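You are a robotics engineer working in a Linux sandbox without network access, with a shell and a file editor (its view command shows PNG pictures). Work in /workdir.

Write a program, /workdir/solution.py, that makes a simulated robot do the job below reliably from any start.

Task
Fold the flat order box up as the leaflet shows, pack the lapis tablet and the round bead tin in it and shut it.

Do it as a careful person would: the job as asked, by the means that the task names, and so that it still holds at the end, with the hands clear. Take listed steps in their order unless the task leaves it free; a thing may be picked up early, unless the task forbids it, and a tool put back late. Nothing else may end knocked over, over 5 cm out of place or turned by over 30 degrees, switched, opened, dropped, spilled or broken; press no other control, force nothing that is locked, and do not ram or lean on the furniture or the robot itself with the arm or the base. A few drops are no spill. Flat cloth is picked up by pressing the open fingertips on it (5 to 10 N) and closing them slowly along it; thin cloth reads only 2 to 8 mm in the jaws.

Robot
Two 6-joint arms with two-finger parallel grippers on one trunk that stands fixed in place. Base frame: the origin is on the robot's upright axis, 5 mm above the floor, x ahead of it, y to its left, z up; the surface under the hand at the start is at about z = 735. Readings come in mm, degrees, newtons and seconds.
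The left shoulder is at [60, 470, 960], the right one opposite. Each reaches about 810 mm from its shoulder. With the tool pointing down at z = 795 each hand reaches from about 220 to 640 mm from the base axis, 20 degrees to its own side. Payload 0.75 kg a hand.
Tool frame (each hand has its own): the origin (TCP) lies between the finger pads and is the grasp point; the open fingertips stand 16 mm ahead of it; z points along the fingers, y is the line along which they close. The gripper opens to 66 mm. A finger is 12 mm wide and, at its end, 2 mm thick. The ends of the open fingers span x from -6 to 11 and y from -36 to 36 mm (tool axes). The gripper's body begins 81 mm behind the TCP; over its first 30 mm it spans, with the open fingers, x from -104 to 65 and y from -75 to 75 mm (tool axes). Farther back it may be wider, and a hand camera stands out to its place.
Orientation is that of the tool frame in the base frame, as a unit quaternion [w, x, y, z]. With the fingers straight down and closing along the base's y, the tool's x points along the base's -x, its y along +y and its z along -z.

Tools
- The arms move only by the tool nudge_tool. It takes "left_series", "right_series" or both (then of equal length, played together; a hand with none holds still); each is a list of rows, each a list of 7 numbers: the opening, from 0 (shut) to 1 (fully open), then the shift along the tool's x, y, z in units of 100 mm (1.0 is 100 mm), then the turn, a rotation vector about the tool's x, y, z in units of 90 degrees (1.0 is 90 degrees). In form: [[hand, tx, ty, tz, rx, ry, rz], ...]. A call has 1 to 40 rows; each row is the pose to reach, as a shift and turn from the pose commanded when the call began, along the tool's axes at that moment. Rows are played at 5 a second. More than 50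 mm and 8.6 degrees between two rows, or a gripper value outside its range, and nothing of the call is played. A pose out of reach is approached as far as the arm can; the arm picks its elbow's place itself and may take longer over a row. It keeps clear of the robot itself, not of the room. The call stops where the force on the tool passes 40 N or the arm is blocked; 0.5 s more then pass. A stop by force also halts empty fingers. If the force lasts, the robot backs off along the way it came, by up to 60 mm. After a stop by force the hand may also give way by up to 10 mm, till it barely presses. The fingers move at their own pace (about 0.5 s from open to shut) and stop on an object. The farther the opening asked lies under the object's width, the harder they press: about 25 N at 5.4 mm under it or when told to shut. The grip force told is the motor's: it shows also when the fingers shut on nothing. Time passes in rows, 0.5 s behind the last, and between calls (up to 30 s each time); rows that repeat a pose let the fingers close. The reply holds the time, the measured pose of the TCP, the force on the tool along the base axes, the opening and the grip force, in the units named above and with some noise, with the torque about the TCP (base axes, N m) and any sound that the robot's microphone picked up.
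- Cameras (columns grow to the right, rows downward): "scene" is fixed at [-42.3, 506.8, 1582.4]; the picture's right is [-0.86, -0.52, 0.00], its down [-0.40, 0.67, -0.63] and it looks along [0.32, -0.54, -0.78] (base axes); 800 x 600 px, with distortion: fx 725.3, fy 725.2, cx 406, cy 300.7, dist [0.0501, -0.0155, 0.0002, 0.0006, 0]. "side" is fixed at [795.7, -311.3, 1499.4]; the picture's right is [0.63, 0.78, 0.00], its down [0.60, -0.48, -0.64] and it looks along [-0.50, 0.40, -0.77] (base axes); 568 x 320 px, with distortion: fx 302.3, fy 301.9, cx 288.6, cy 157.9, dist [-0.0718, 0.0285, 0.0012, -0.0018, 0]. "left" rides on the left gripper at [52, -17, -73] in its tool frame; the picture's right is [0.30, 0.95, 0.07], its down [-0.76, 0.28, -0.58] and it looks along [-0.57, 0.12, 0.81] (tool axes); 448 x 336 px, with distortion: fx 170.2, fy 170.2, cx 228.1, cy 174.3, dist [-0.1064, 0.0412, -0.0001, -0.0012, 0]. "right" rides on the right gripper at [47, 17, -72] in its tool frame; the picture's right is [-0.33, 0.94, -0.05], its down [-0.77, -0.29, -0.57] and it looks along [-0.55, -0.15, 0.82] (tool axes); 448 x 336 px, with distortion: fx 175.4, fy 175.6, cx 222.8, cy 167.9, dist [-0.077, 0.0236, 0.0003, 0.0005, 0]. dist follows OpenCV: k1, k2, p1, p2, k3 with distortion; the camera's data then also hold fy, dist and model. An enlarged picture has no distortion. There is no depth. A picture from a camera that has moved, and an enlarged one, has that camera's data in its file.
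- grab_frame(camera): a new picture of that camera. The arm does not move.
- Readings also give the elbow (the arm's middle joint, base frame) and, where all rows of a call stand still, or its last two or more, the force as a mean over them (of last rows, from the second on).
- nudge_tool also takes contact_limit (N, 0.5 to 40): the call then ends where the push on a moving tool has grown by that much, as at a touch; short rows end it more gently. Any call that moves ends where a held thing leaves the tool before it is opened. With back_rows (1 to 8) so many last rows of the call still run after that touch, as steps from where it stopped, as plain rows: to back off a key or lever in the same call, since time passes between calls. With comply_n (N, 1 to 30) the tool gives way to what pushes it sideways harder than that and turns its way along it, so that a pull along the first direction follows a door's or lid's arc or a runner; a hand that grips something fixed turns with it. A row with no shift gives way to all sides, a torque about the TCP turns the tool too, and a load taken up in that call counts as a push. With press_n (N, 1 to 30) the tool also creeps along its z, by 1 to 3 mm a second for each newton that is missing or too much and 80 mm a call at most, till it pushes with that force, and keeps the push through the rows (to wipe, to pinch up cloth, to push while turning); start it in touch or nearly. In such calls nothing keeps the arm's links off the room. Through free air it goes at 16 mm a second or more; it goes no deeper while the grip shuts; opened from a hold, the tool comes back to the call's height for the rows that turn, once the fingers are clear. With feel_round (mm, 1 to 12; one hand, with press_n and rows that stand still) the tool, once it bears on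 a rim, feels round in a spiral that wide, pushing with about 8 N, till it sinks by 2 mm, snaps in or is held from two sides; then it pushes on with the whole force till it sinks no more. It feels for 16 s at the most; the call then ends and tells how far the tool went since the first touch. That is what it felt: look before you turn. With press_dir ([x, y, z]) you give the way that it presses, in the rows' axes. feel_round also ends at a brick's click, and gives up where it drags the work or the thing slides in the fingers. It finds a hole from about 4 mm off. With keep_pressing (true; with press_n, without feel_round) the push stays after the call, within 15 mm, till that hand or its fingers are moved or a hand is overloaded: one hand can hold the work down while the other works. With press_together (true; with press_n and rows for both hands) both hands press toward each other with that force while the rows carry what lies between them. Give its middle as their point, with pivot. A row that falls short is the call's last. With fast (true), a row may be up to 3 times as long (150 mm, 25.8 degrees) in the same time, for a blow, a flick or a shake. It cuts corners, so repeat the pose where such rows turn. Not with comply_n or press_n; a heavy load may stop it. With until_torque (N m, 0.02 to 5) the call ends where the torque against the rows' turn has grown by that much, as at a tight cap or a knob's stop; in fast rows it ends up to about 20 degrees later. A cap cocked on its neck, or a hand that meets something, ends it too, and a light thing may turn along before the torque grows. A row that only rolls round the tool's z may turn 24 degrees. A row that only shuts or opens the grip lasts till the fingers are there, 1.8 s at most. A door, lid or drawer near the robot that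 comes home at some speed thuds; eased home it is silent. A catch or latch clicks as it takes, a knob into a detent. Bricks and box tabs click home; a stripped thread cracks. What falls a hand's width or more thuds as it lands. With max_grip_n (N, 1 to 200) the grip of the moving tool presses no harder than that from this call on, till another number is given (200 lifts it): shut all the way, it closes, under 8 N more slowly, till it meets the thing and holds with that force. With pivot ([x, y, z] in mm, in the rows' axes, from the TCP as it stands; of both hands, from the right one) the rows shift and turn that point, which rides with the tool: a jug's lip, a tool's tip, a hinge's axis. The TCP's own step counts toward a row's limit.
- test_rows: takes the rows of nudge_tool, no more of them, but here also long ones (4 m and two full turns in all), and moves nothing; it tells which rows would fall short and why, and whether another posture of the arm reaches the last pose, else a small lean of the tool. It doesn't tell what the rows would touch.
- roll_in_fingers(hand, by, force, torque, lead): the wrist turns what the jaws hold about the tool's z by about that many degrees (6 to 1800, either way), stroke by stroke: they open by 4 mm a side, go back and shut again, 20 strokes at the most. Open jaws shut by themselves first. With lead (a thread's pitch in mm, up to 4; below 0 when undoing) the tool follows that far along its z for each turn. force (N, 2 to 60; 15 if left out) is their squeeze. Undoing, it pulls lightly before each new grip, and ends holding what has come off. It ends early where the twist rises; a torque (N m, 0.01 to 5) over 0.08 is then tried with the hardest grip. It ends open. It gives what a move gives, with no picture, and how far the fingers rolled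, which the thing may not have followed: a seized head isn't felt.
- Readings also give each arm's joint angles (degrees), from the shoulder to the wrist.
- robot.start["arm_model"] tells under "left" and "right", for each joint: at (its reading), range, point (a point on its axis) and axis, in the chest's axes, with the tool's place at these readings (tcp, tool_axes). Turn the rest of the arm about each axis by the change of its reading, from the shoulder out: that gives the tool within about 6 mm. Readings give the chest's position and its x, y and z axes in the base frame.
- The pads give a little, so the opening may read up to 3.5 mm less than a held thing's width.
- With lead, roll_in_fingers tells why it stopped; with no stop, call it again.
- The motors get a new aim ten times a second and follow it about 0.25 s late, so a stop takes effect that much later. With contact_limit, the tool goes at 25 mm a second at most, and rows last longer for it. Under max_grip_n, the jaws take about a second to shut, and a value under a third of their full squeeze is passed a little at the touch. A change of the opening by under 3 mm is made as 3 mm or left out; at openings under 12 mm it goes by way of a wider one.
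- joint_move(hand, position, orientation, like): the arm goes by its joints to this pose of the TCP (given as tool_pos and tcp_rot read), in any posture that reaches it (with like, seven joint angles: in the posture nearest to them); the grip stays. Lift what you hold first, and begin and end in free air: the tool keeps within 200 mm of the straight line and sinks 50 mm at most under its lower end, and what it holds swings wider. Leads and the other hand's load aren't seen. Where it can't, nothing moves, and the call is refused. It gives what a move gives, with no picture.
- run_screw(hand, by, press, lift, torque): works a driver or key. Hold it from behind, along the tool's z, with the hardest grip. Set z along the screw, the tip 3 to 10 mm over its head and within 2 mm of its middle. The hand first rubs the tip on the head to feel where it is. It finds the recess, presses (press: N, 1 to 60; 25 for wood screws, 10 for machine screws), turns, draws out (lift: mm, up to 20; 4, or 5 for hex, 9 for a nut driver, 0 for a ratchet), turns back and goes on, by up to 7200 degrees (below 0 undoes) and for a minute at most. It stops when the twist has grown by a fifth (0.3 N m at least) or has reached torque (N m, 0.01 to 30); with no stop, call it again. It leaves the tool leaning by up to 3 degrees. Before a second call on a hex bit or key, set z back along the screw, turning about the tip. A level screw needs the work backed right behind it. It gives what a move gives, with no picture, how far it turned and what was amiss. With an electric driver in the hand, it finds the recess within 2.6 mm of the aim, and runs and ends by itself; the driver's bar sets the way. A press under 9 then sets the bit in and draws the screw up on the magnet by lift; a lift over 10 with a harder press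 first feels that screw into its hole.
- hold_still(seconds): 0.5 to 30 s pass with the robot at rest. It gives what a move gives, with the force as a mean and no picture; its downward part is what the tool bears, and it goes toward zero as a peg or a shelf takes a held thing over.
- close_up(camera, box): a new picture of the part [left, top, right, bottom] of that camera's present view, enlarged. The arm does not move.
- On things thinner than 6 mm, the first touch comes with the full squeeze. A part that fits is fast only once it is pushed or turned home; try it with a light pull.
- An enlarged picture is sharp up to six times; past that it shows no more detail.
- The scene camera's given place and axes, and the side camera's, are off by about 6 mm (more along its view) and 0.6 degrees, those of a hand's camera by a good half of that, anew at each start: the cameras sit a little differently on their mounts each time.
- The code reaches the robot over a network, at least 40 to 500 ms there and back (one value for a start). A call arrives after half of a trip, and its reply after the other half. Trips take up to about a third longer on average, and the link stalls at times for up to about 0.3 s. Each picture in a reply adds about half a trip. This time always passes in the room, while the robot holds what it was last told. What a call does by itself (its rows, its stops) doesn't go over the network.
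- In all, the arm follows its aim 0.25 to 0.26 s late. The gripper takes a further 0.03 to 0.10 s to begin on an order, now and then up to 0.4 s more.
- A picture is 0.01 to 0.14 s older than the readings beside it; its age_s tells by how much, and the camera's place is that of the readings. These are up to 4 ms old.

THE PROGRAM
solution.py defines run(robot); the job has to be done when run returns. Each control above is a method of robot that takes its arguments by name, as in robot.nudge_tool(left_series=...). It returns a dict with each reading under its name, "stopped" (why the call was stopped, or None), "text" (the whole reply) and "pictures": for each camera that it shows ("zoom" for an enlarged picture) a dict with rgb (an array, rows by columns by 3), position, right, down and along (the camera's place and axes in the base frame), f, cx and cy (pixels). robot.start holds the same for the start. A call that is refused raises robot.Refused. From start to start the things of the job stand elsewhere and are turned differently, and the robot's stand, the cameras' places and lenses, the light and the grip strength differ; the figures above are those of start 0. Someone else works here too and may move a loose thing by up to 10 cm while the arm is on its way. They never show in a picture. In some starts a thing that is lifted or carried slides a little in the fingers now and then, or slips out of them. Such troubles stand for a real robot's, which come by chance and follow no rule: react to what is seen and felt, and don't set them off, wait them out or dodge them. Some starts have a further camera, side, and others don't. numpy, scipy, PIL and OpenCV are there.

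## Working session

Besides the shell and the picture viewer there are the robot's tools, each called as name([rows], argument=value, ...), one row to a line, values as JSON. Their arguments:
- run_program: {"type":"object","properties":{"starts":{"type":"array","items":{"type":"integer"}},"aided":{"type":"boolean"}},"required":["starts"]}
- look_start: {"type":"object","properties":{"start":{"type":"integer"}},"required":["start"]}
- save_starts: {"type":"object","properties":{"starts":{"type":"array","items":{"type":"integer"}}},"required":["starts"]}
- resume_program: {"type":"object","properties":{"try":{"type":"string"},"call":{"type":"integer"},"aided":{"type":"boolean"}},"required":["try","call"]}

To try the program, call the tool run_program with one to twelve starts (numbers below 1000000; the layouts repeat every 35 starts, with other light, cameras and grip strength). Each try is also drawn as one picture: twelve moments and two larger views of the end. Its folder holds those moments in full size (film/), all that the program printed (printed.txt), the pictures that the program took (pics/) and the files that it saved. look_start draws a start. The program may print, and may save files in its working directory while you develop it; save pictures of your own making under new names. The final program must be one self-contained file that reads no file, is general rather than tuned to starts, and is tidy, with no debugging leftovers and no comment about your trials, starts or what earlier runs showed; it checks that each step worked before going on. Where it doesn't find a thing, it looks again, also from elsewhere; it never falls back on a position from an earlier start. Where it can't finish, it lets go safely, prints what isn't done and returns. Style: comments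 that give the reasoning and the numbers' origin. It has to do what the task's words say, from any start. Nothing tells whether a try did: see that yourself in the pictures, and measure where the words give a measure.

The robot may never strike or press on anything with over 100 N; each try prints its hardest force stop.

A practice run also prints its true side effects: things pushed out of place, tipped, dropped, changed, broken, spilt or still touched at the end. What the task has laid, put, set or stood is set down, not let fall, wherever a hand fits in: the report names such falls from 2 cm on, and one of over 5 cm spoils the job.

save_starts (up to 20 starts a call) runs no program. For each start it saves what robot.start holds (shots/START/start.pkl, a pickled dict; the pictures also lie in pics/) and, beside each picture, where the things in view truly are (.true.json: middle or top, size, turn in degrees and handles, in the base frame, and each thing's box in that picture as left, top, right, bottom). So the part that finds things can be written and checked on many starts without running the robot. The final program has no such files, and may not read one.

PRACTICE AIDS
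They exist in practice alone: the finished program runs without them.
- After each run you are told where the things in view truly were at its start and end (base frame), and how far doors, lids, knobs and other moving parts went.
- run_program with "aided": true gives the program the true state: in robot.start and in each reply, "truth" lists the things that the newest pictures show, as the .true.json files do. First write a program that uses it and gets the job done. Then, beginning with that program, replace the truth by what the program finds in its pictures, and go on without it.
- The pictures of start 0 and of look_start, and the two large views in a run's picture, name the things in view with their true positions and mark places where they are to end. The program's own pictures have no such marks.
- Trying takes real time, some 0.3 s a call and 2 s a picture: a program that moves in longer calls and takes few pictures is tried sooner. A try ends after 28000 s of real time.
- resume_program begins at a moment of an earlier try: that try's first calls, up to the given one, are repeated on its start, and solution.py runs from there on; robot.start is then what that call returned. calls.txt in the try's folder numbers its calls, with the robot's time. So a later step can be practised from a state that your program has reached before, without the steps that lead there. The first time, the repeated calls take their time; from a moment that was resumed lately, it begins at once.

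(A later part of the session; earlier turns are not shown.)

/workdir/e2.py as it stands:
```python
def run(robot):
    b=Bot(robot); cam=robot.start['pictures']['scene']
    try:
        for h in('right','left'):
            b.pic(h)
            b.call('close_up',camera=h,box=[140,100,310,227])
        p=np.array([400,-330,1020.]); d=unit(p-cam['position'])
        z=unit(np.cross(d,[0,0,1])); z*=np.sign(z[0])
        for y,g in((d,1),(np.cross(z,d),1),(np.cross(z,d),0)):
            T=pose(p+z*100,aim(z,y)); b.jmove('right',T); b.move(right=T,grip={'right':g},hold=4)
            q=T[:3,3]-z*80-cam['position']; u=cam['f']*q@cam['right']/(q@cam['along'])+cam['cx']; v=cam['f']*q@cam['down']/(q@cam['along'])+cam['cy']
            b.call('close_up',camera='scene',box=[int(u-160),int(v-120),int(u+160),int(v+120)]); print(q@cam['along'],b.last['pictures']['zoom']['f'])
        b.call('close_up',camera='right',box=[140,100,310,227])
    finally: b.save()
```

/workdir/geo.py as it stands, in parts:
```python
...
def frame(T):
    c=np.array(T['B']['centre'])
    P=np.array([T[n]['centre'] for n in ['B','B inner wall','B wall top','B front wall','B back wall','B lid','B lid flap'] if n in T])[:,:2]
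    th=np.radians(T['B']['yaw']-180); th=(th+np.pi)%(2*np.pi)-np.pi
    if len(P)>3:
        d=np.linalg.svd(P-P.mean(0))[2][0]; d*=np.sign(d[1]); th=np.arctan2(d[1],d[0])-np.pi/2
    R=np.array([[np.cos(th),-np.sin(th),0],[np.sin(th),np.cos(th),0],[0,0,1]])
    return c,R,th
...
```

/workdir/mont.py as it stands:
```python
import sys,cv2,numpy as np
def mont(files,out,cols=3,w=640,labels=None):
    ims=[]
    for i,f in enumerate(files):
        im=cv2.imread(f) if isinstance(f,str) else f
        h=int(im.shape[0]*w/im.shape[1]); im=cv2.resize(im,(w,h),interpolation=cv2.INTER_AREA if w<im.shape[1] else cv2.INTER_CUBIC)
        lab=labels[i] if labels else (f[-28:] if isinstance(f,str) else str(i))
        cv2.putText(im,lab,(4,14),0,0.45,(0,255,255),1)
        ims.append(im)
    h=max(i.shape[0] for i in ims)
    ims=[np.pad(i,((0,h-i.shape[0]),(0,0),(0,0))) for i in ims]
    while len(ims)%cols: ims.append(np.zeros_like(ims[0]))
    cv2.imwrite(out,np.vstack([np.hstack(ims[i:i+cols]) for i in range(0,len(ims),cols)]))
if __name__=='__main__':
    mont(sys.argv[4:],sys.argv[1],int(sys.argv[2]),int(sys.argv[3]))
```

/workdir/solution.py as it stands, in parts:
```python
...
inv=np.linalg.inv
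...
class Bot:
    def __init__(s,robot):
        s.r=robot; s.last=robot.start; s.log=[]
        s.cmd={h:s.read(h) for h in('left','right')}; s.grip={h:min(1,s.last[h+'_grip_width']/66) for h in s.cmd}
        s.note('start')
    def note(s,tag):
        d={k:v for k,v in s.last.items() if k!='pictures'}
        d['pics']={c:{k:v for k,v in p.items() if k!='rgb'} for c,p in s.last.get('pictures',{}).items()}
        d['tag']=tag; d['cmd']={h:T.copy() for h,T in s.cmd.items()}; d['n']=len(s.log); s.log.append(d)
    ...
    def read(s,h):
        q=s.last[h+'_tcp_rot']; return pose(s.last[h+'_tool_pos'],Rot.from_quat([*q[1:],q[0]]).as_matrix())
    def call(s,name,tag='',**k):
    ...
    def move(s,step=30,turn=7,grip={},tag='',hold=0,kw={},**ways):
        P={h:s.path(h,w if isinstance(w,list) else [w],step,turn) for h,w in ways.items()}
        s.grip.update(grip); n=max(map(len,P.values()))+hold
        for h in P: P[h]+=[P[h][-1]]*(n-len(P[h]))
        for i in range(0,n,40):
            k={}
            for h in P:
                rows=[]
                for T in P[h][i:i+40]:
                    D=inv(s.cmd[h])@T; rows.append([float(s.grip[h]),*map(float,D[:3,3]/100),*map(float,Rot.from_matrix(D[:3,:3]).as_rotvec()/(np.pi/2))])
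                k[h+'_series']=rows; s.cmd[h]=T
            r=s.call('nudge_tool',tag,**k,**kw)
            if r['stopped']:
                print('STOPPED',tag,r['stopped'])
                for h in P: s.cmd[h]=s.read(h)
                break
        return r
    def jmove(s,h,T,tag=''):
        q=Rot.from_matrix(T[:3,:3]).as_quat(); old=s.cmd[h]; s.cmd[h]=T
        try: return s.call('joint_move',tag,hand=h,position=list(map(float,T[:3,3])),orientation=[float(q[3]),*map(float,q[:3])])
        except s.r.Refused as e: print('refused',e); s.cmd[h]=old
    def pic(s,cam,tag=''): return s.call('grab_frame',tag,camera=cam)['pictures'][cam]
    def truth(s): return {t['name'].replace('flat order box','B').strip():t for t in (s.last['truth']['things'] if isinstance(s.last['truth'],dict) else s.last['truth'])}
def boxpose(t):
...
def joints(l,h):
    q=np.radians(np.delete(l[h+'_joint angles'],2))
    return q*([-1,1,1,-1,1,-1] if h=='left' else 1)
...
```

View /workdir/tmp/m.jpg

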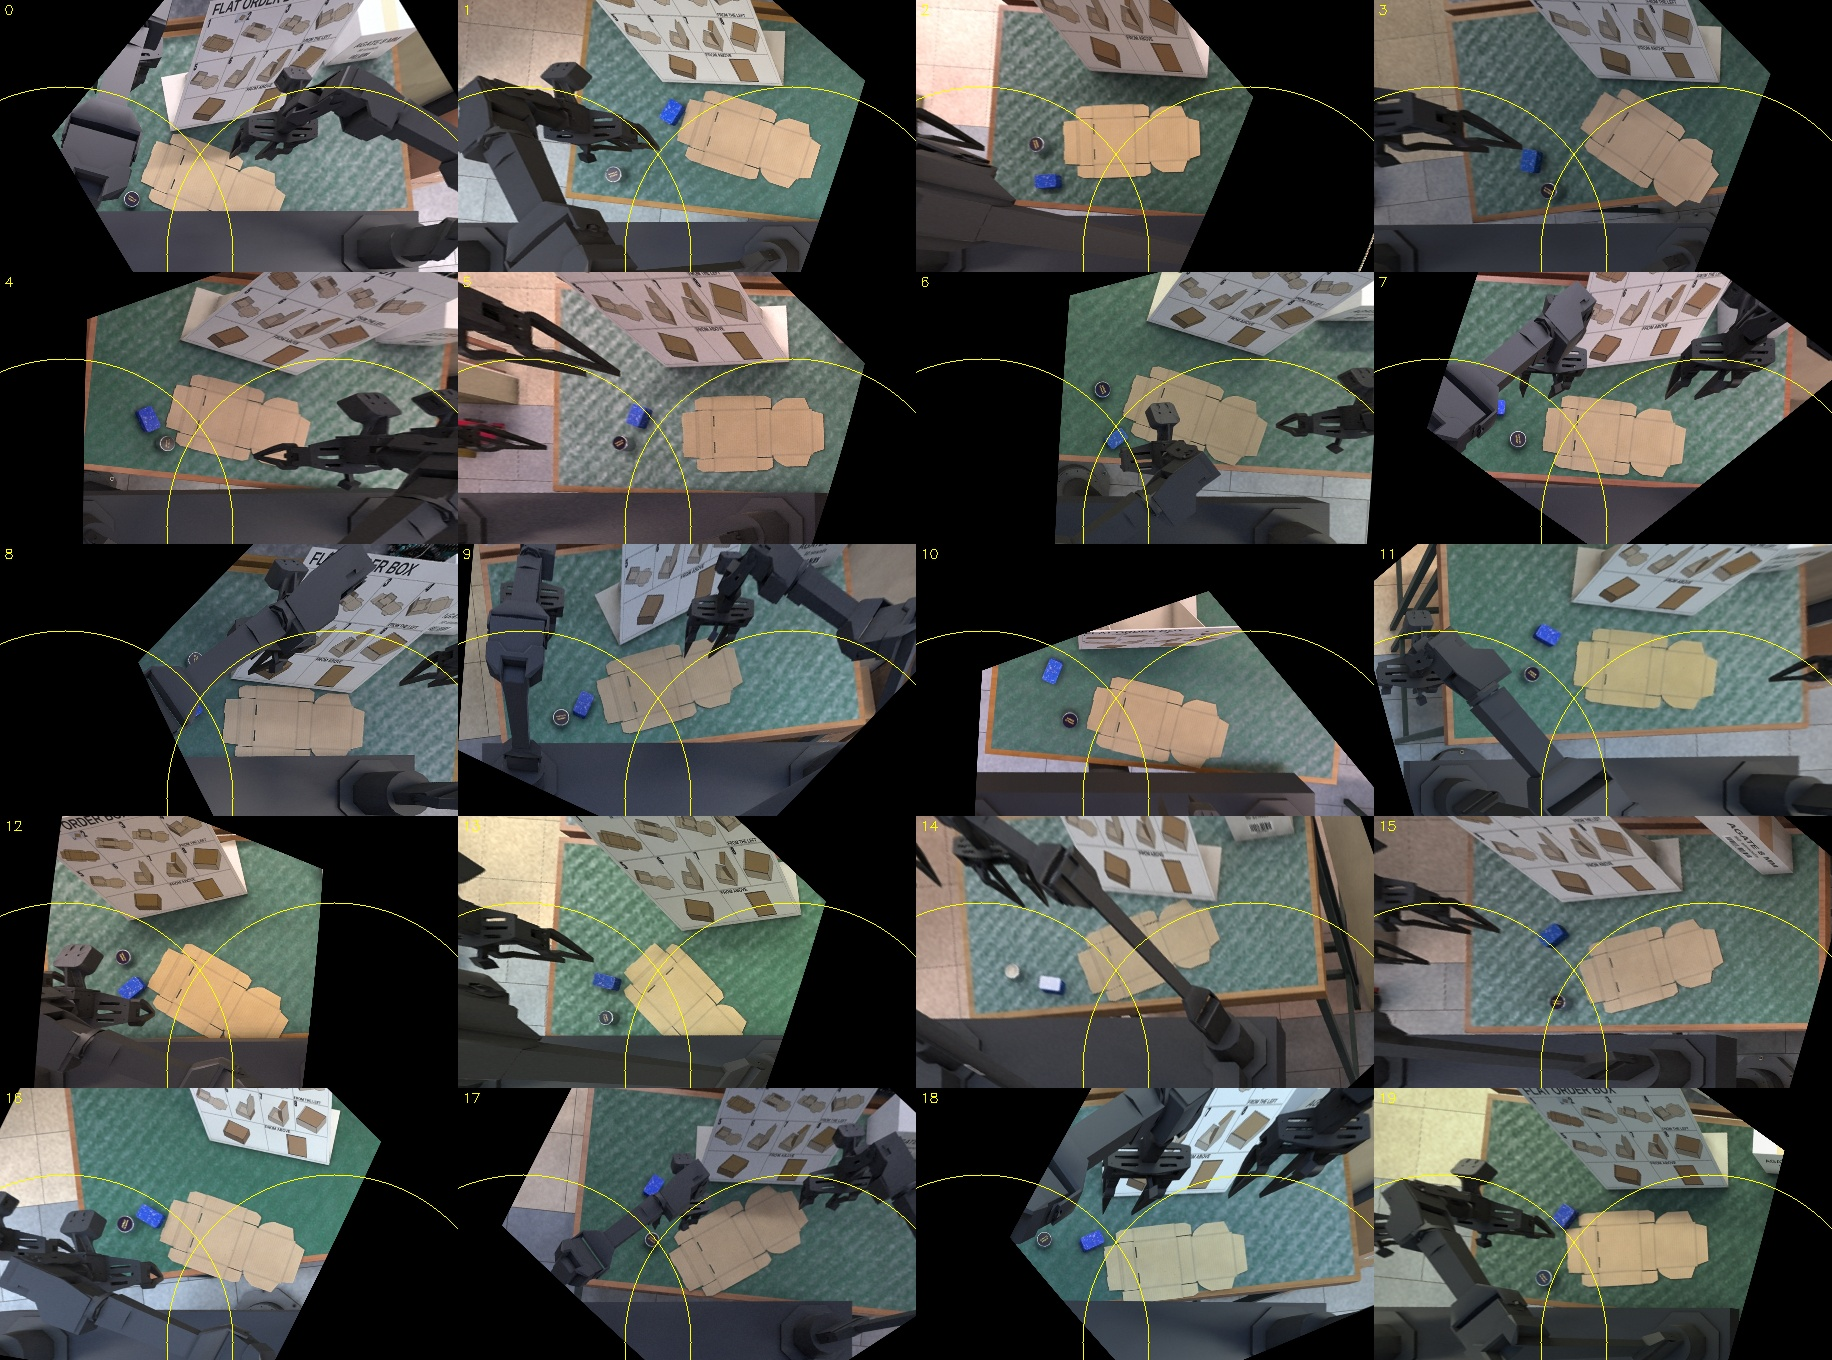

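```bash
cd /workdir; mkdir -p src; cat > src/10_geometry.py <<'E'
import cv2
import numpy as np
from numpy.linalg import inv, norm
from scipy.optimize import least_squares
from scipy.spatial.transform import Rotation


class Trouble(Exception):
    """A step could not be brought off."""


# ---------------------------------------------------------------- geometry

X, Y, Z = np.eye(3)


def unit(v):
    v = np.asarray(v, float)
    return v / norm(v)


def sin(deg):
    return np.sin(np.radians(deg))


def cos(deg):
    return np.cos(np.radians(deg))


def rx(a):
    return np.array([[1, 0, 0], [0, cos(a), -sin(a)], [0, sin(a), cos(a)]])


def ry(a):
    return np.array([[cos(a), 0, sin(a)], [0, 1, 0], [-sin(a), 0, cos(a)]])


def rz(a):
    return np.array([[cos(a), -sin(a), 0], [sin(a), cos(a), 0], [0, 0, 1]])


def about(axis, deg):
    return Rotation.from_rotvec(unit(axis) * deg, degrees=True).as_matrix()


def heading(v):
    return np.degrees(np.arctan2(v[1], v[0]))


def wrap(deg):
    return (deg + 180) % 360 - 180


def pose(place=(0, 0, 0), axes=np.eye(3)):
    T = np.eye(4)
    T[:3, :3], T[:3, 3] = axes, place
    return T


def apply(T, points):
    return np.asarray(points, float) @ T[:3, :3].T + T[:3, 3]


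def small(v):
    """The pose of a shift (mm) and a rotation vector (degrees)."""
    return pose(v[:3], cv2.Rodrigues(np.radians(np.asarray(v[3:6], float)))[0])


def between(A, B):
    """The shift and turn that lead from pose A to pose B, in A's axes."""
    D = inv(A) @ B
    return np.r_[D[:3, 3], Rotation.from_matrix(D[:3, :3]).as_rotvec(degrees=True)]


def aim(along, closing):
    """Tool axes with the fingers pointing `along`, closing as nearly along `closing` as can be."""
    z = unit(along)
    y = unit(closing - z * np.dot(z, closing))
    return np.column_stack([np.cross(y, z), y, z])


E
cat > src/20_arm.py <<'E'
# ---------------------------------------------------------------- the arms

TIP = pose([0, 0, 16])      # every pose in this program is that of the fingertips, not the TCP
OPEN = 66.0
# Link lengths, from the joint points in arm_model: the upper arm is cranked 60 by 300.
UPPER, CRANK = np.hypot(60, 300), np.degrees(np.arctan2(60, 300))
FOREARM, HAND = 300.0, 216.0
TOOL_AT_ZERO = np.array([[0, 0, 1.], [0, 1, 0], [-1, 0, 0]])
# A joint rests off its command by SAG degrees per N m of weight, give or take the PLAY that
# friction holds it in (measured as reading minus command; the rest is learnt while moving).
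SAG = np.array([0, .175, .11, .55, .43, 1.6])
PLAY = np.array([.21, .6, .48, .2, .27, .25])
PLAY_PER_NM = np.array([0, .07, 0, 0, 0, 0])


class Arm:
    """One arm's kinematics, with the errors between command, reading and true pose."""

    def __init__(self, name, start):
        model = start["arm_model"][name]
        self.name = name
        self.side = 1 if name == "left" else -1
        self.shoulder = np.add(model["point"][1], [0, 0, start["chest position"][2]])
        self.limits = np.delete(model["range"], 2, 0)
        self.offset = np.zeros(6)       # true joint angle minus reading
        self.flex = np.zeros(6)         # more of that, per N m of weight
        self.mount = np.eye(4)          # the hand camera, seen from the fingertips
        self.way = np.zeros(6)          # which way each joint last turned, -1 to 1
        self.learnt = np.zeros((2, 6))  # what SAG and PLAY miss, turning down and turning up
        self.update(start)
        self.command = self.read
        self.sent = self.q
        self.goal = self.tip
        self.grip = self.width

    def update(self, reply):
        w, *xyz = reply[self.name + "_tcp_rot"]
        axes = Rotation.from_quat([*xyz, w]).as_matrix()
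        self.read = pose(reply[self.name + "_tool_pos"], axes) @ TIP
        # The pose is steadier than the angles told; these only pick the wrist's posture.
        told = np.delete(reply[self.name + "_joint angles"], 2)
        told[[0, 3, 5]] *= -self.side
        self.q = self.solve(self.read, told)
        self.width = reply[self.name + "_grip_width"]
        self.force = np.array(reply[self.name + "_wrist_force"])

    def chain(self, q):
        """Fingertip pose, elbow, wrist and the six joint axes."""
        waist = rz(q[0])
        elbow = self.shoulder + waist @ ry(q[1] + CRANK) @ Z * UPPER
        fore = waist @ ry(q[1] + q[2] - 90) @ rx(q[3])
        wrist = elbow + fore[:, 0] * FOREARM
        hand = fore @ ry(q[4]) @ rx(q[5])
        axes = np.array([Z, waist[:, 1], waist[:, 1], fore[:, 0], fore[:, 1], hand[:, 0]])
        return pose(wrist + hand[:, 0] * HAND, hand @ TOOL_AT_ZERO), elbow, wrist, axes

    def forward(self, q):
        return self.chain(q)[0]

    def solve(self, T, like=None):
        """Joint angles for a pose; out of reach, those of the stretched arm."""
        w = T[:3, 3] - HAND * T[:3, 2] - self.shoulder
        d = np.clip(norm(w), 50, UPPER + FOREARM - .01)
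        q0 = heading(w)
        q1 = heading([w[2], norm(w[:2])]) - CRANK - np.degrees(
            np.arccos((UPPER ** 2 + d * d - FOREARM ** 2) / (2 * UPPER * d)))
        q2 = CRANK + np.degrees(np.arccos((d * d - UPPER ** 2 - FOREARM ** 2) / (2 * UPPER * FOREARM)))
        W = (rz(q0) @ ry(q1 + q2 - 90)).T @ T[:3, :3] @ TOOL_AT_ZERO.T
        q = np.array([q0, q1, q2, heading([-W[2, 0], W[1, 0]]),
                      np.degrees(np.arccos(np.clip(W[0, 0], -1, 1))), heading([W[0, 2], W[0, 1]])])
        flipped = wrap(q * [1, 1, 1, 1, -1, 1] + [0, 0, 0, 180, 0, 180])
        if like is not None and abs(flipped - like).sum() < abs(q - like).sum():
            return flipped
        return q

    def slack(self, q):
        """Degrees left to the nearest joint limit, or to an elbow too straight to steer."""
        return min((q - self.limits[:, 0]).min(), (self.limits[:, 1] - q).min(), q[2] - CRANK - 10)

    def weight(self, q):
        """Torque of the links' weight on each joint, N m (rough masses: only its shape matters)."""
        T, elbow, wrist, axes = self.chain(q)
        places = np.array([self.shoulder, self.shoulder, elbow, wrist, wrist, wrist])
        torque = np.zeros(6)
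        for kg, centre, borne_by in ((.8, .3 * self.shoulder + .7 * elbow, 2), (.75, (elbow + wrist) / 2, 3),
                                     (.9, apply(T, [-12, 0, -136]), 6)):
            lever = (centre - places) / 1000
            torque[:borne_by] += (9.81 * kg * (lever[:, 0] * axes[:, 1] - lever[:, 1] * axes[:, 0]))[:borne_by]
        return torque

    def true_pose(self, q):
        return self.forward(q + self.offset + self.flex * self.weight(q))

    @property
    def tip(self):
        return self.true_pose(self.q)

    def reading_for(self, T, like=None):
        q = self.solve(T, like)
        return q - self.offset - self.flex * self.weight(q)

    def lag(self, q, way):
        """Reading minus command for joints that came to rest turning that way."""
        load = self.weight(q)
        learnt = (self.learnt[0] * (1 - way) + self.learnt[1] * (1 + way)) / 2
        return SAG * load - way * (PLAY + PLAY_PER_NM * abs(load)) + learnt

    def learn(self, rate):
        miss = np.clip(self.q - self.sent - self.lag(self.q, self.way), -.6, .6)
        self.learnt[0] += rate * miss * (self.way < -.9)
        self.learnt[1] += rate * miss * (self.way > .9)
        self.learnt = np.clip(self.learnt, -1.5, 1.5)


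class Arms:
    """Moves both arms through true fingertip poses, ahead of their sag and friction."""

    def __init__(self, robot):
        self.robot = robot
        self.left, self.right = self.both = Arm("left", robot.start), Arm("right", robot.start)
        self.reply = robot.start

    def call(self, tool, **arguments):
        self.reply = getattr(self.robot, tool)(**arguments)
        for arm in self.both:
            arm.update(self.reply)
        return self.reply

    def swing(self, arm, T):
        """Go by the joints, through free air. This also tells us the command anew."""
        q = arm.reading_for(T)
        way = np.sign(q - arm.q)
        sent = q - arm.lag(q, way)
        tcp = arm.forward(sent) @ inv(TIP)
        like = np.insert(sent, 2, 0)
        like[[0, 4, 6]] *= -arm.side
        self.call("joint_move", hand=arm.name, position=tcp[:3, 3].tolist(), like=like.tolist(),
                  orientation=np.roll(Rotation.from_matrix(tcp[:3, :3]).as_quat(), 1).tolist())
        arm.way, arm.sent, arm.command, arm.goal = way, sent, tcp @ TIP, T

    def move(self, paths, speed=120, free=True, rest=0, **options):
        """Follow {arm: [pose or (pose, opening), ...]} at `speed` mm/s; lists of equal length go
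        in step. `free` says that the hands end in the air, so the lag can be learnt from them."""
        legs = {arm: [p if isinstance(p, tuple) else (p, None) for p in (path if isinstance(path, list) else [path])]
                for arm, path in paths.items()}
        rows = {arm: [] for arm in legs}
        state = {arm: (arm.goal, arm.grip, arm.q if free else arm.reading_for(arm.goal, arm.q), arm.way)
                 for arm in legs}
        for k in range(max(map(len, legs.values()))):
            ends = {arm: leg[min(k, len(leg) - 1)] for arm, leg in legs.items()}
            steps = {arm: between(state[arm][0], ends[arm][0]) for arm in legs}
            # Five rows a second; a degree of turn counts as 4 mm, what it moves the wrist by.
            count = max(int(max(norm(s[:3]), 4 * norm(s[3:])) * 5 / speed + .9) for s in steps.values()) or 1
            for arm in legs:
                begin, grip, q, way = state[arm]
                end_grip = grip if ends[arm][1] is None else ends[arm][1]
                for t in np.arange(1, count + 1) / count:
                    before, q = q, arm.reading_for(begin @ small(steps[arm] * t), q)
                    way = np.clip(way + (q - before) / .04, -1, 1)
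                    if arm.slack(q) < 2:
                        raise Trouble(f"the {arm.name} arm cannot reach {q.round()}")
                    rows[arm].append((q - arm.lag(q, way), grip + (end_grip - grip) * t))
                state[arm] = ends[arm][0], end_grip, q, way
        for arm in legs:
            rows[arm] += rows[arm][-1:] * rest
            arm.goal, arm.grip, _, arm.way = state[arm]
        done = self.play(rows, options)
        if done and free:
            for arm in legs:
                arm.learn(.5)
        return done

    def play(self, rows, options):
        """Send joint-space rows as nudges, halving any that pass 50 mm or 8.6 degrees."""
        arms = list(rows)
        todo = [[(arm.forward(q), grip) for arm, (q, grip) in zip(arms, row)] for row in zip(*rows.values())]
        while todo:
            series, last = [], [arm.command for arm in arms]
            while todo and len(series) < 40:
                steps = [between(A, B) for A, (B, _) in zip(last, todo[0])]
                if any(norm(s[:3]) > 49 or norm(s[3:]) > 8.3 for s in steps):
                    todo.insert(0, [(A @ small(s / 2), g) for A, s, (_, g) in zip(last, steps, todo[0])])
                    continue
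                series.append(todo.pop(0))
                last = [T for T, _ in series[-1]]
                if any(norm(between(arm.command, T)[3:]) > 120 for arm, T in zip(arms, last)):
                    break
            scale = np.repeat([100., 90.], 3)
            reply = self.call("nudge_tool", **options, **{
                arm.name + "_series": [[row[i][1] / OPEN, *(between(arm.command, row[i][0]) / scale).tolist()]
                                       for row in series] for i, arm in enumerate(arms)})
            for arm, T in zip(arms, last):
                arm.command, arm.sent = T, arm.solve(T, arm.q)
            if reply["stopped"] or "short" in reply["text"]:
                for arm in arms:
                    arm.sent = arm.q - arm.lag(arm.q, 0 * arm.way)
                    arm.command, arm.goal = arm.forward(arm.sent), arm.tip
                return False
        return True

    def settle(self, arm, within=1.0):
        """Repeat the goal until the fingertips read that near to it."""
        for _ in range(4):
            if norm(between(arm.tip, arm.goal)[:3]) < within:
                break
            self.move({arm: arm.goal})


E
cat > src/dev.py <<'E'
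import pickle
np.set_printoptions(precision=1,suppress=True,linewidth=220)
SHORT={'right side':'Rs','left side':'Ls','right front ear':'Rf','left front ear':'Lf','right back ear':'Rb','left back ear':'Lb','front wall':'F','wall top':'T','inner wall':'I','back wall':'Bk','lid':'Lid','right lid wing':'Rw','left lid wing':'Lw','lid flap':'Fl'}
class Spy:
    """dev wrapper: logs all calls"""
    def __init__(s,robot):
        s.r=robot; s.start=robot.start; s.Refused=robot.Refused; s.log=[]; s.n=0; s.T={}; s.seen=set(); s.eat('start',{},robot.start)
    def eat(s,name,k,r):
        d={a:b for a,b in r.items() if a!='pictures'}; d['pics']={c:{a:b for a,b in p.items() if a!='rgb'} for c,p in r.get('pictures',{}).items()}
        d['call']=name; d['n']=s.n; s.log.append(d); s.t=r.get('time_s',getattr(s,'t',0))
        if r.get('truth'):
            s.seen=set()
            for t in r['truth']:
                n=t['name'].replace('flat order box','').strip() or 'B'; n=SHORT.get(n,n); s.T[n]=t; s.seen.add(n)
        odd=[l for l in r.get('text','').split('\n') if not l.startswith(('time_s','left_','right_','chest','left joints','right joints'))]
        if odd and name not in('grab_frame','close_up'): print('  #',s.n,name,r.get('stopped'),'|'.join(odd)[:300])
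    def __getattr__(s,name):
        def f(**k):
            r=getattr(s.r,name)(**k); s.n+=1; s.eat(name,k,r); return r
        return f
    def save(s): pickle.dump(s.log,open('log.pkl','wb'))
    def state(s):
        if 'B' not in s.T: return ''
        b=s.T['B']; return f"B{[int(v) for v in b['centre']]} {wrap(b['yaw']-180):.0f} t{b.get('tilt',0):.0f} "+' '.join(f"{n}{s.T[n]['now']:.0f}" for n in SHORT.values() if n in s.seen and abs(s.T[n]['now'])>.6)
    def zoom(s,p,size=400,cam='scene'):
        c=s.cams[cam]; q=np.asarray(p)-c['position']; z=q@c['along']; u=c['f']*q@c['right']/z+c['cx']; v=c['f']*q@c['down']/z+c['cy']; w=size/2*c['f']/z; H,W=c['shape']
        return s.close_up(camera=cam,box=[int(max(0,u-w)),int(max(0,v-w*.75)),int(min(W,u+w)),int(min(H,v+w*.75))])
def cams_of(start): return {n:{**{k:v for k,v in c.items() if k!='rgb'},'shape':c['rgb'].shape[:2]} for n,c in start['pictures'].items()}
E
cat > e4.py <<'E'
def run(robot):
    r=Spy(robot); r.cams=cams_of(robot.start); A=Arms(r); L,R=A.both
    R.offset=np.array([-0.29,-0.04,0.39,0.58,-0.81,.45]); L.offset=np.array([-0.79,2.49,-0.84,3.57,2.71,-1.5]); L.flex=np.array([0,-.09,-.43,-1.5,-1.25,0])
    B=pose([391,-75,734.3],rz(-7.2))
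    def show(t,pic=False):
        if pic: r.zoom(B[:3,3]+[0,0,30],450)
        print(r.n,t,r.state(),'L',apply(inv(B),L.tip[:3,3]),L.force,'R',apply(inv(B),R.tip[:3,3]),apply(inv(B),R.goal[:3,3]),R.force)
    try:
        aL=aim([.4,-.6,-.75],X*-1) ; aL=aim([.4,-.6,-.75],X)
        aR=aim([.6,.35,-.75],Y)
        A.swing(L,B@pose([0,50,150],aL)); A.swing(R,B@pose([-140,-30,150],aR))
        A.move({L:(B@pose([0,40,30],aL),0),R:(B@pose([-140,-30,20],aR),0)}); show('above',1)
        for i in range(3): A.move({L:L.goal,R:R.goal}); show('settle')
        for z in(12,8,5,2,-1,-4,-7): A.move({L:B@pose([0,40,z],aL),R:B@pose([-140,-30,z+2],aR)},speed=30,free=False); show('z%d'%z)
        A.move({R:B@pose([-140,-30,1],aR)},speed=30,free=False); show('')
        for x in(-134,-130,-127): A.move({R:B@pose([x,-30,1],aR)},speed=20,free=False); show('x')
        def arc(a,rad): return B@pose([-81.5-rad*cos(a),-30,1.5+rad*sin(a)],aR)
        for a,rad in((5,45),(10,45),(20,44),(30,42),(45,40)): A.move({R:arc(a,rad)},speed=20,free=False); show('arc%d'%a,a==20)
        for top in(45,90,120,150):
            A.move({R:[arc(a,38) for a in range(30,top+1,15)]},speed=40,free=False); show('push',1)
            A.move({R:[arc(a,38) for a in range(top,14,-15)]},speed=60,free=False); show('let go')
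            A.call('hold_still',seconds=5); show('5s')
        A.call('hold_still',seconds=20); show('20s',1)
    finally: r.save()
E
cat src/[12]0*.py src/dev.py e4.py > solution.py; cat > last.sh <<'E'
#!/bin/bash
# last.sh [cols w] : print last run and montage of zooms
d=$(ls -d runs/* | tail -1); echo $d; cat $d/printed.txt | head -${N:-0}; python3 mont.py tmp/m.jpg ${1:-3} ${2:-600} $(ls $d/pics/*${P:-zoom}.png | tail -${3:-12})
E
chmod +x last.sh
```

```text
(no output)
```

run_program(starts=[7], aided=true)

```text
start 7: the program ran to its end; ended at 73 s after 42 calls; force stops 0; side effects: order box is still touched; picture: runs/007_start7/film.png
truly, at the start (base frame, mm): flat order box middle [391.0, -75.0, 736.0], turned 173.0 degrees; lapis tablet middle [486.0, 283.0, 742.0], turned 86.0 degrees; flat order box inside top [390.0, -76.0, 737.0], turned 173.0 degrees; round bead tin middle [370.0, 200.0, 743.0], turned 9.0 degrees; flat order box inner wall middle [410.0, 79.0, 736.0], turned to 0.0 degrees (shut 90.0, open 0.0); flat order box wall top middle [407.0, 52.0, 736.0], turned to -0.0 degrees (shut 90.0, open 0.0); flat order box front wall middle [403.0, 25.0, 736.0], turned to -0.0 degrees (shut 90.0, open 0.0); flat order box right front ear middle [299.0, 40.0, 736.0], turned to -0.0 degrees (shut 90.0, open 0.0); flat order box right back ear middle [273.0, -161.0, 736.0], turned to 0.0 degrees (shut 90.0, open 0.0); flat order box back wall middle [378.0, -175.0, 736.0], turned to -0.0 degrees (shut 90.0, open 0.0); flat order box right side middle [286.0, -61.0, 736.0], turned to -0.0 degrees (shut 90.0, open 0.0); flat order box left front ear middle [508.0, 14.0, 736.0], turned to -0.0 degrees (shut 90.0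, open 0.0); flat order box right lid wing middle [271.0, -260.0, 736.0], turned to 0.0 degrees (shut 90.0, open 0.0); flat order box lid middle [366.0, -269.0, 736.0], turned to 0.0 degrees (shut 90.0, open 0.0); flat order box left back ear middle [483.0, -187.0, 736.0], turned to 0.0 degrees (shut 90.0, open 0.0); flat order box left side middle [495.0, -88.0, 736.0], turned to -0.0 degrees (shut 90.0, open 0.0)
truly, at the end (base frame, mm): flat order box middle [392.0, -76.0, 736.0], turned 173.0 degrees; lapis tablet middle [486.0, 283.0, 742.0], turned 86.0 degrees; flat order box inside top [392.0, -78.0, 737.0], turned 173.0 degrees; round bead tin middle [370.0, 200.0, 743.0], turned 9.0 degrees; flat order box front wall middle [405.0, 23.0, 736.0], turned to 0.0 degrees (shut 90.0, open 0.0); flat order box wall top middle [409.0, 51.0, 736.0], turned to -0.0 degrees (shut 90.0, open 0.0); flat order box inner wall middle [413.0, 77.0, 736.0], turned to -0.0 degrees (shut 90.0, open 0.0); flat order box right side middle [288.0, -63.0, 736.0], turned to 0.0 degrees (shut 90.0, open 0.0); flat order box right front ear middle [301.0, 39.0, 736.0], turned to 0.0 degrees (shut 90.0, open 0.0); flat order box right back ear middle [275.0, -162.0, 736.0], turned to 0.0 degrees (shut 90.0, open 0.0); flat order box left front ear middle [510.0, 11.0, 736.0], turned to 0.0 degrees (shut 90.0, open 0.0); flat order box left side middle [497.0, -90.0, 736.0], turned to 0.0 degrees (shut 90.0, open 0.0); flat order box back wall middle [379.0, -176.0, 736.0], turned to 0.0 degrees (shut 90.0, open 0.0); flat order box right lid wing middle [272.0, -262.0, 736.0], turned to 0.0 degrees (shut 90.0, open 0.0); flat order box left back ear middle [484.0, -190.0, 736.0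], turned to 0.0 degrees (shut 90.0, open 0.0); flat order box lid middle [367.0, -271.0, 736.0], turned to -0.0 degrees (shut 90.0, open 0.0)
truly, parts that move: flat order box inner wall turns from 90 (shut) to 0 (open) degrees: 0 at the start, 0 to 0 on the way, -0 at the end; flat order box wall top turns from 90 (shut) to 0 (open) degrees: -0 at the start, -0 to -0 on the way, -0 at the end; flat order box front wall turns from 90 (shut) to 0 (open) degrees: -0 at the start, -0 to -0 on the way, 0 at the end; flat order box right front ear turns from 90 (shut) to 0 (open) degrees: -0 at the start, -0 to -0 on the way, 0 at the end; flat order box right back ear turns from 90 (shut) to 0 (open) degrees: 0 at the start, 0 to 0 on the way, 0 at the end; flat order box back wall turns from 90 (shut) to 0 (open) degrees: -0 at the start, -0 to -0 on the way, 0 at the end; flat order box right side turns from 90 (shut) to 0 (open) degrees: -0 at the start, -0 to -0 on the way, 0 at the end; flat order box left front ear turns from 90 (shut) to 0 (open) degrees: -0 at the start, -0 to -0 on the way, 0 at the end
 [-140.3  -31.7   70. ] [-0.2  1.6  2.3]
28 5s B[392, -76, 736] -7 t0  L [ 0.7 44.4  4.4] [-5.3  5.6 35.2] R [-140.3  -31.7   70. ] [-140.3  -31.7   70. ] [-0.4  0.6  2.3]
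  # 29 nudge_tool None right hand out of reach, approached as far as the arm can: row 1 (row 1: the arm would meet the robot's body; short by 14.0 mm and 0.0 degrees)
30 push B[392, -76, 736] -7 t0  L [ 0.7 44.4  4.4] [-5.   4.6 35.6] R [-140.3  -31.7   70. ] [-140.3  -31.7   70. ] [-0.7  1.1  1.2]
  # 31 nudge_tool None right hand out of reach, approached as far as the arm can: row 1 (row 1: the arm would meet the robot's body; short by 15.0 mm and 0.0 degrees)
31 let go B[392, -76, 736] -7 t0  L [ 0.7 44.4  4.4] [-5.2  6.1 35.3] R [-140.3  -31.7   70. ] [-140.3  -31.7   70. ] [0.1 0.9 3. ]
32 5s B[392, -76, 736] -7 t0  L [ 0.7 44.4  4.4] [-4.3  5.2 35.4] R [-140.3  -31.7   70. ] [-140.3  -31.7   70. ] [-0.2  0.7  3.3]
  # 33 nudge_tool None right hand out of reach, approached as far as the arm can: row 1 (row 1: the arm would meet the robot's body; short by 14.0 mm and 0.0 degrees)
34 push B[392, -76, 736] -7 t0  L [ 0.7 44.4  4.4] [-4.1  5.  34.7] R [-140.3  -31.7   70. ] [-140.3  -31.7   70. ] [-1.   0.4  2. ]
  # 35 nudge_tool None right hand out of reach, approached as far as the arm can: row 1 (row 1: the arm would meet the robot's body; short by 14.0 mm and 0.0 degrees)
35 let go B[392, -76, 736] -7 t0  L [ 0.7 44.4  4.4] [-4.2  4.5 35. ] R [-140.3  -31.7   70. ] [-140.3  -31.7   70. ] [-0.7  0.8  3.2]
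36 5s B[392, -76, 736] -7 t0  L [ 0.7 44.4  4.4] [-3.5  4.2 35.3] R [-140.3  -31.8   70. ] [-140.3  -31.7   70. ] [-0.9  0.8  1.9]
  # 37 nudge_tool None right hand out of reach, approached as far as the arm can: row 1 (row 1: the arm would meet the robot's body; short by 13.0 mm and 0.0 degrees)
38 push B[392, -76, 736] -7 t0  L [ 0.7 44.4  4.4] [-4.2  5.8 35.1] R [-140.3  -31.8   70. ] [-140.3  -31.8   70. ] [-0.7  0.5  2.6]
  # 39 nudge_tool None right hand out of reach, approached as far as the arm can: row 1 (row 1: the arm would meet the robot's body; short by 16.0 mm and 0.0 degrees)
39 let go B[392, -76, 736] -7 t0  L [ 0.7 44.4  4.4] [-3.9  4.8 34.8] R [-140.3  -31.8   70. ] [-140.3  -31.8   70. ] [-0.4  0.8  2.5]
40 5s B[392, -76, 736] -7 t0  L [ 0.8 44.5  4.4] [-4.6  4.7 34. ] R [-140.3  -31.8   70. ] [-140.3  -31.8   70. ] [-0.8  0.5  2.1]
42 20s B[392, -76, 736] -7 t0  L [ 1.2 44.   4.7] [-4.5  5.6 33.9] R [-140.3  -31.8   69.9] [-140.3  -31.8   70. ] [-1.7  1.5  1.9]
```

```bash
cd /workdir; N=22 bash last.sh
```

```text
runs/007_start7
  # 3 nudge_tool None right hand out of reach, approached as far as the arm can: row 4 (row 4: the arm would meet the robot's body; short by 8.0 mm and 0.0 degrees)
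4 above B[391, -75, 736] -7 t0  L [ 0.7 43.3 68.3] [-3.4  3.7  3.1] R [-140.3  -31.6   70.6] [-140.3  -31.6   70.6] [-0.7  1.5  2.3]
  # 5 nudge_tool None right hand out of reach, approached as far as the arm can: row 1 (row 1: the arm would meet the robot's body; short by 5.0 mm and 0.0 degrees)
5 settle B[391, -75, 736] -7 t0  L [-1.5 42.2 59.2] [-3.8  4.3  3.8] R [-140.3  -31.6   70.1] [-140.3  -31.6   70.1] [0.4 1.9 2.3]
  # 6 nudge_tool None right hand out of reach, approached as far as the arm can: row 1 (row 1: the arm would meet the robot's body; short by 5.0 mm and 0.0 degrees)
6 settle B[391, -75, 736] -7 t0  L [-1.8 42.2 50.3] [-3.5  1.6  4.2] R [-140.3  -31.7   70.1] [-140.3  -31.7   70.1] [-0.5  0.8  2.8]
  # 7 nudge_tool None right hand out of reach, approached as far as the arm can: row 1 (row 1: the arm would meet the robot's body; short by 5.0 mm and 0.0 degrees)
7 settle B[391, -75, 736] -7 t0  L [-6.  42.6 39. ] [-2.9  4.9  4. ] R [-140.3  -31.7   70.1] [-140.3  -31.7   70.1] [-0.5  1.5  2.8]
  # 8 nudge_tool None right hand out of reach, approached as far as the arm can: row 1 (row 1: the arm would meet the robot's body; short by 12.0 mm and 0.0 degrees)
8 z12 B[391, -75, 736] -7 t0  L [-5.4 42.3 27. ] [-3.   3.8  4.8] R [-140.3  -31.7   70.1] [-140.3  -31.7   70.1] [-0.8  1.3  1. ]
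  # 9 nudge_tool None right hand out of reach, approached as far as the arm can: row 1 (row 1: the arm would meet the robot's body; short by 12.0 mm and 0.0 degrees)
9 z8 B[391, -75, 736] -7 t0  L [-5.2 43.5 14.8] [-3.4  1.5  4.7] R [-140.3  -31.7   70.1] [-140.3  -31.7   70.1] [-0.3  0.8  2.5]
  # 10 nudge_tool None right hand out of reach, approached as far as the arm can: row 1 (row 1: the arm would meet the robot's body; short by 11.0 mm and 0.0 degrees)
10 z5 B[391, -75, 736] -7 t0  L [-4.6 45.6  5.4] [-2.6  3.5  7.2] R [-140.3  -31.7   70.1] [-140.3  -31.7   70.1] [-0.1  1.5  2. ]
  # 11 nudge_tool None right hand out of reach, approached as far as the arm can: row 1 (row 1: the arm would meet the robot's body; short by 11.0 mm and 0.0 degrees)
11 z2 B[392, -76, 736] -7 t0  L [-1.6 45.2  5.2] [-1.9  1.7  9. ] R [-140.3  -31.7   70.1] [-140.3  -31.7   70.1] [-0.7  1.3  2.2]
  # 12 nudge_tool None right hand out of reach, approached as far as the arm can: row 1 (row 1: the arm would meet the robot's body; short by 12.0 mm and 0.0 degrees)
12 z-1 B[392, -76, 736] -7 t0  L [-0.7 44.9  4.7] [-5.8  4.9 18.6] R [-140.3  -31.7   70.1] [-140.3  -31.7   70.1] [-0.5  0.2  1.9]
  # 13 nudge_tool None right hand out of reach, approached as far as the arm can: row 1 (row 1: the arm would meet the robot's body; short by 11.0 mm and 0.0 degrees)
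13 z-4 B[392, -76, 736] -7 t0  L [ 0.3 44.7  4.5] [-6.1  7.1 27.3] R [-140.3  -31.7   70.1] [-140.3  -31.7   70.1] [-0.8  0.4  2.9]
  # 14 nudge_tool None right hand out of reach, approached as far as the arm can: row 1 (row 1: the arm would meet the robot's body; short by 11.0 mm and 0.0 degrees)
14 z-7 B[392, -76, 736] -7 t0  L [ 0.4 44.9  3.9] [-9.4 12.5 34.8] R [-140.3  -31.7   70.1] [-140.3  -31.7   70.1] [-1.1 -0.2  1.8]
```

View /workdir/tmp/m.jpg

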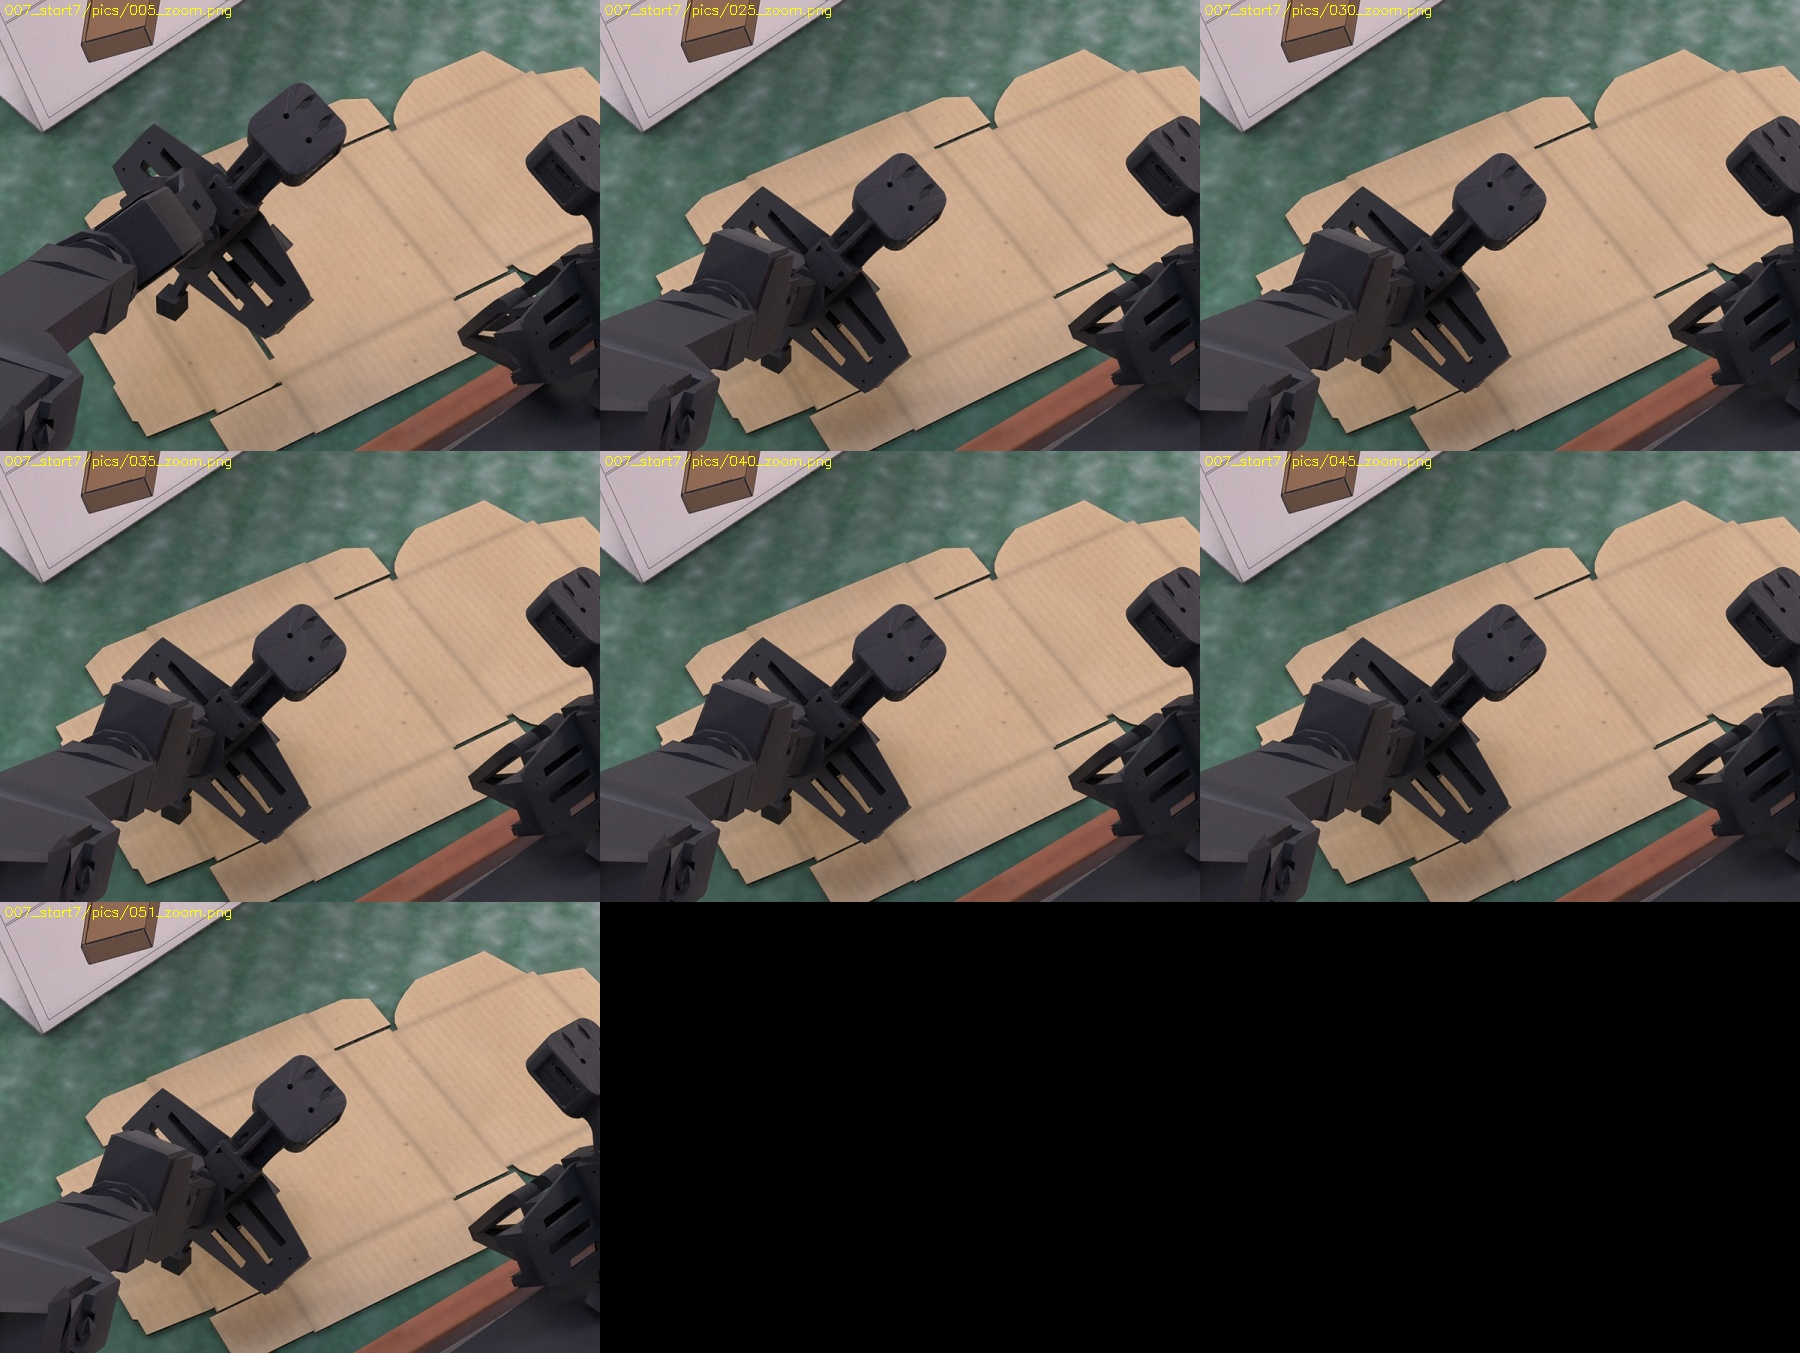

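```bash
cd /workdir
python3 - <<'E'
s=open('src/20_arm.py').read()
s=s.replace('''            if reply["stopped"] or "short" in reply["text"]:''','''            if "short by" in reply["text"]:
                raise Trouble("a row fell short")
            if reply["stopped"]:''')
open('src/20_arm.py','w').write(s)
s=open('e4.py').read()
s=s.replace("aR=aim([.6,.35,-.75],Y)","aR=aim([.2,.5,-.85],-X); F=pose([0,-33,0])")
s=s.replace(",aR)",",aR)@F").replace("aR)@F,0)","aR)@F,66)").replace("[0,40,","[30,45,").replace("aL=aim([.4,-.6,-.75],X)","aL=aim([.1,-.7,-.75],X)")
s=s.replace("R.tip[:3,3]","apply(R.tip,[0,33,0])").replace("R.goal[:3,3]","apply(R.goal,[0,33,0])").replace("(12,8,5,2,-1,-4,-7)","(12,8,5,2,-1,-4)").replace("-30,1]","-30,2]").replace("1.5+rad","3.5+rad")
s=s.replace("finally: r.save()","finally: r.save(); print('\\n'*30,'end')")
open('e4.py','w').write(s)
E
cat src/[12]0*.py src/dev.py e4.py > solution.py
```

```text
(no output)
```

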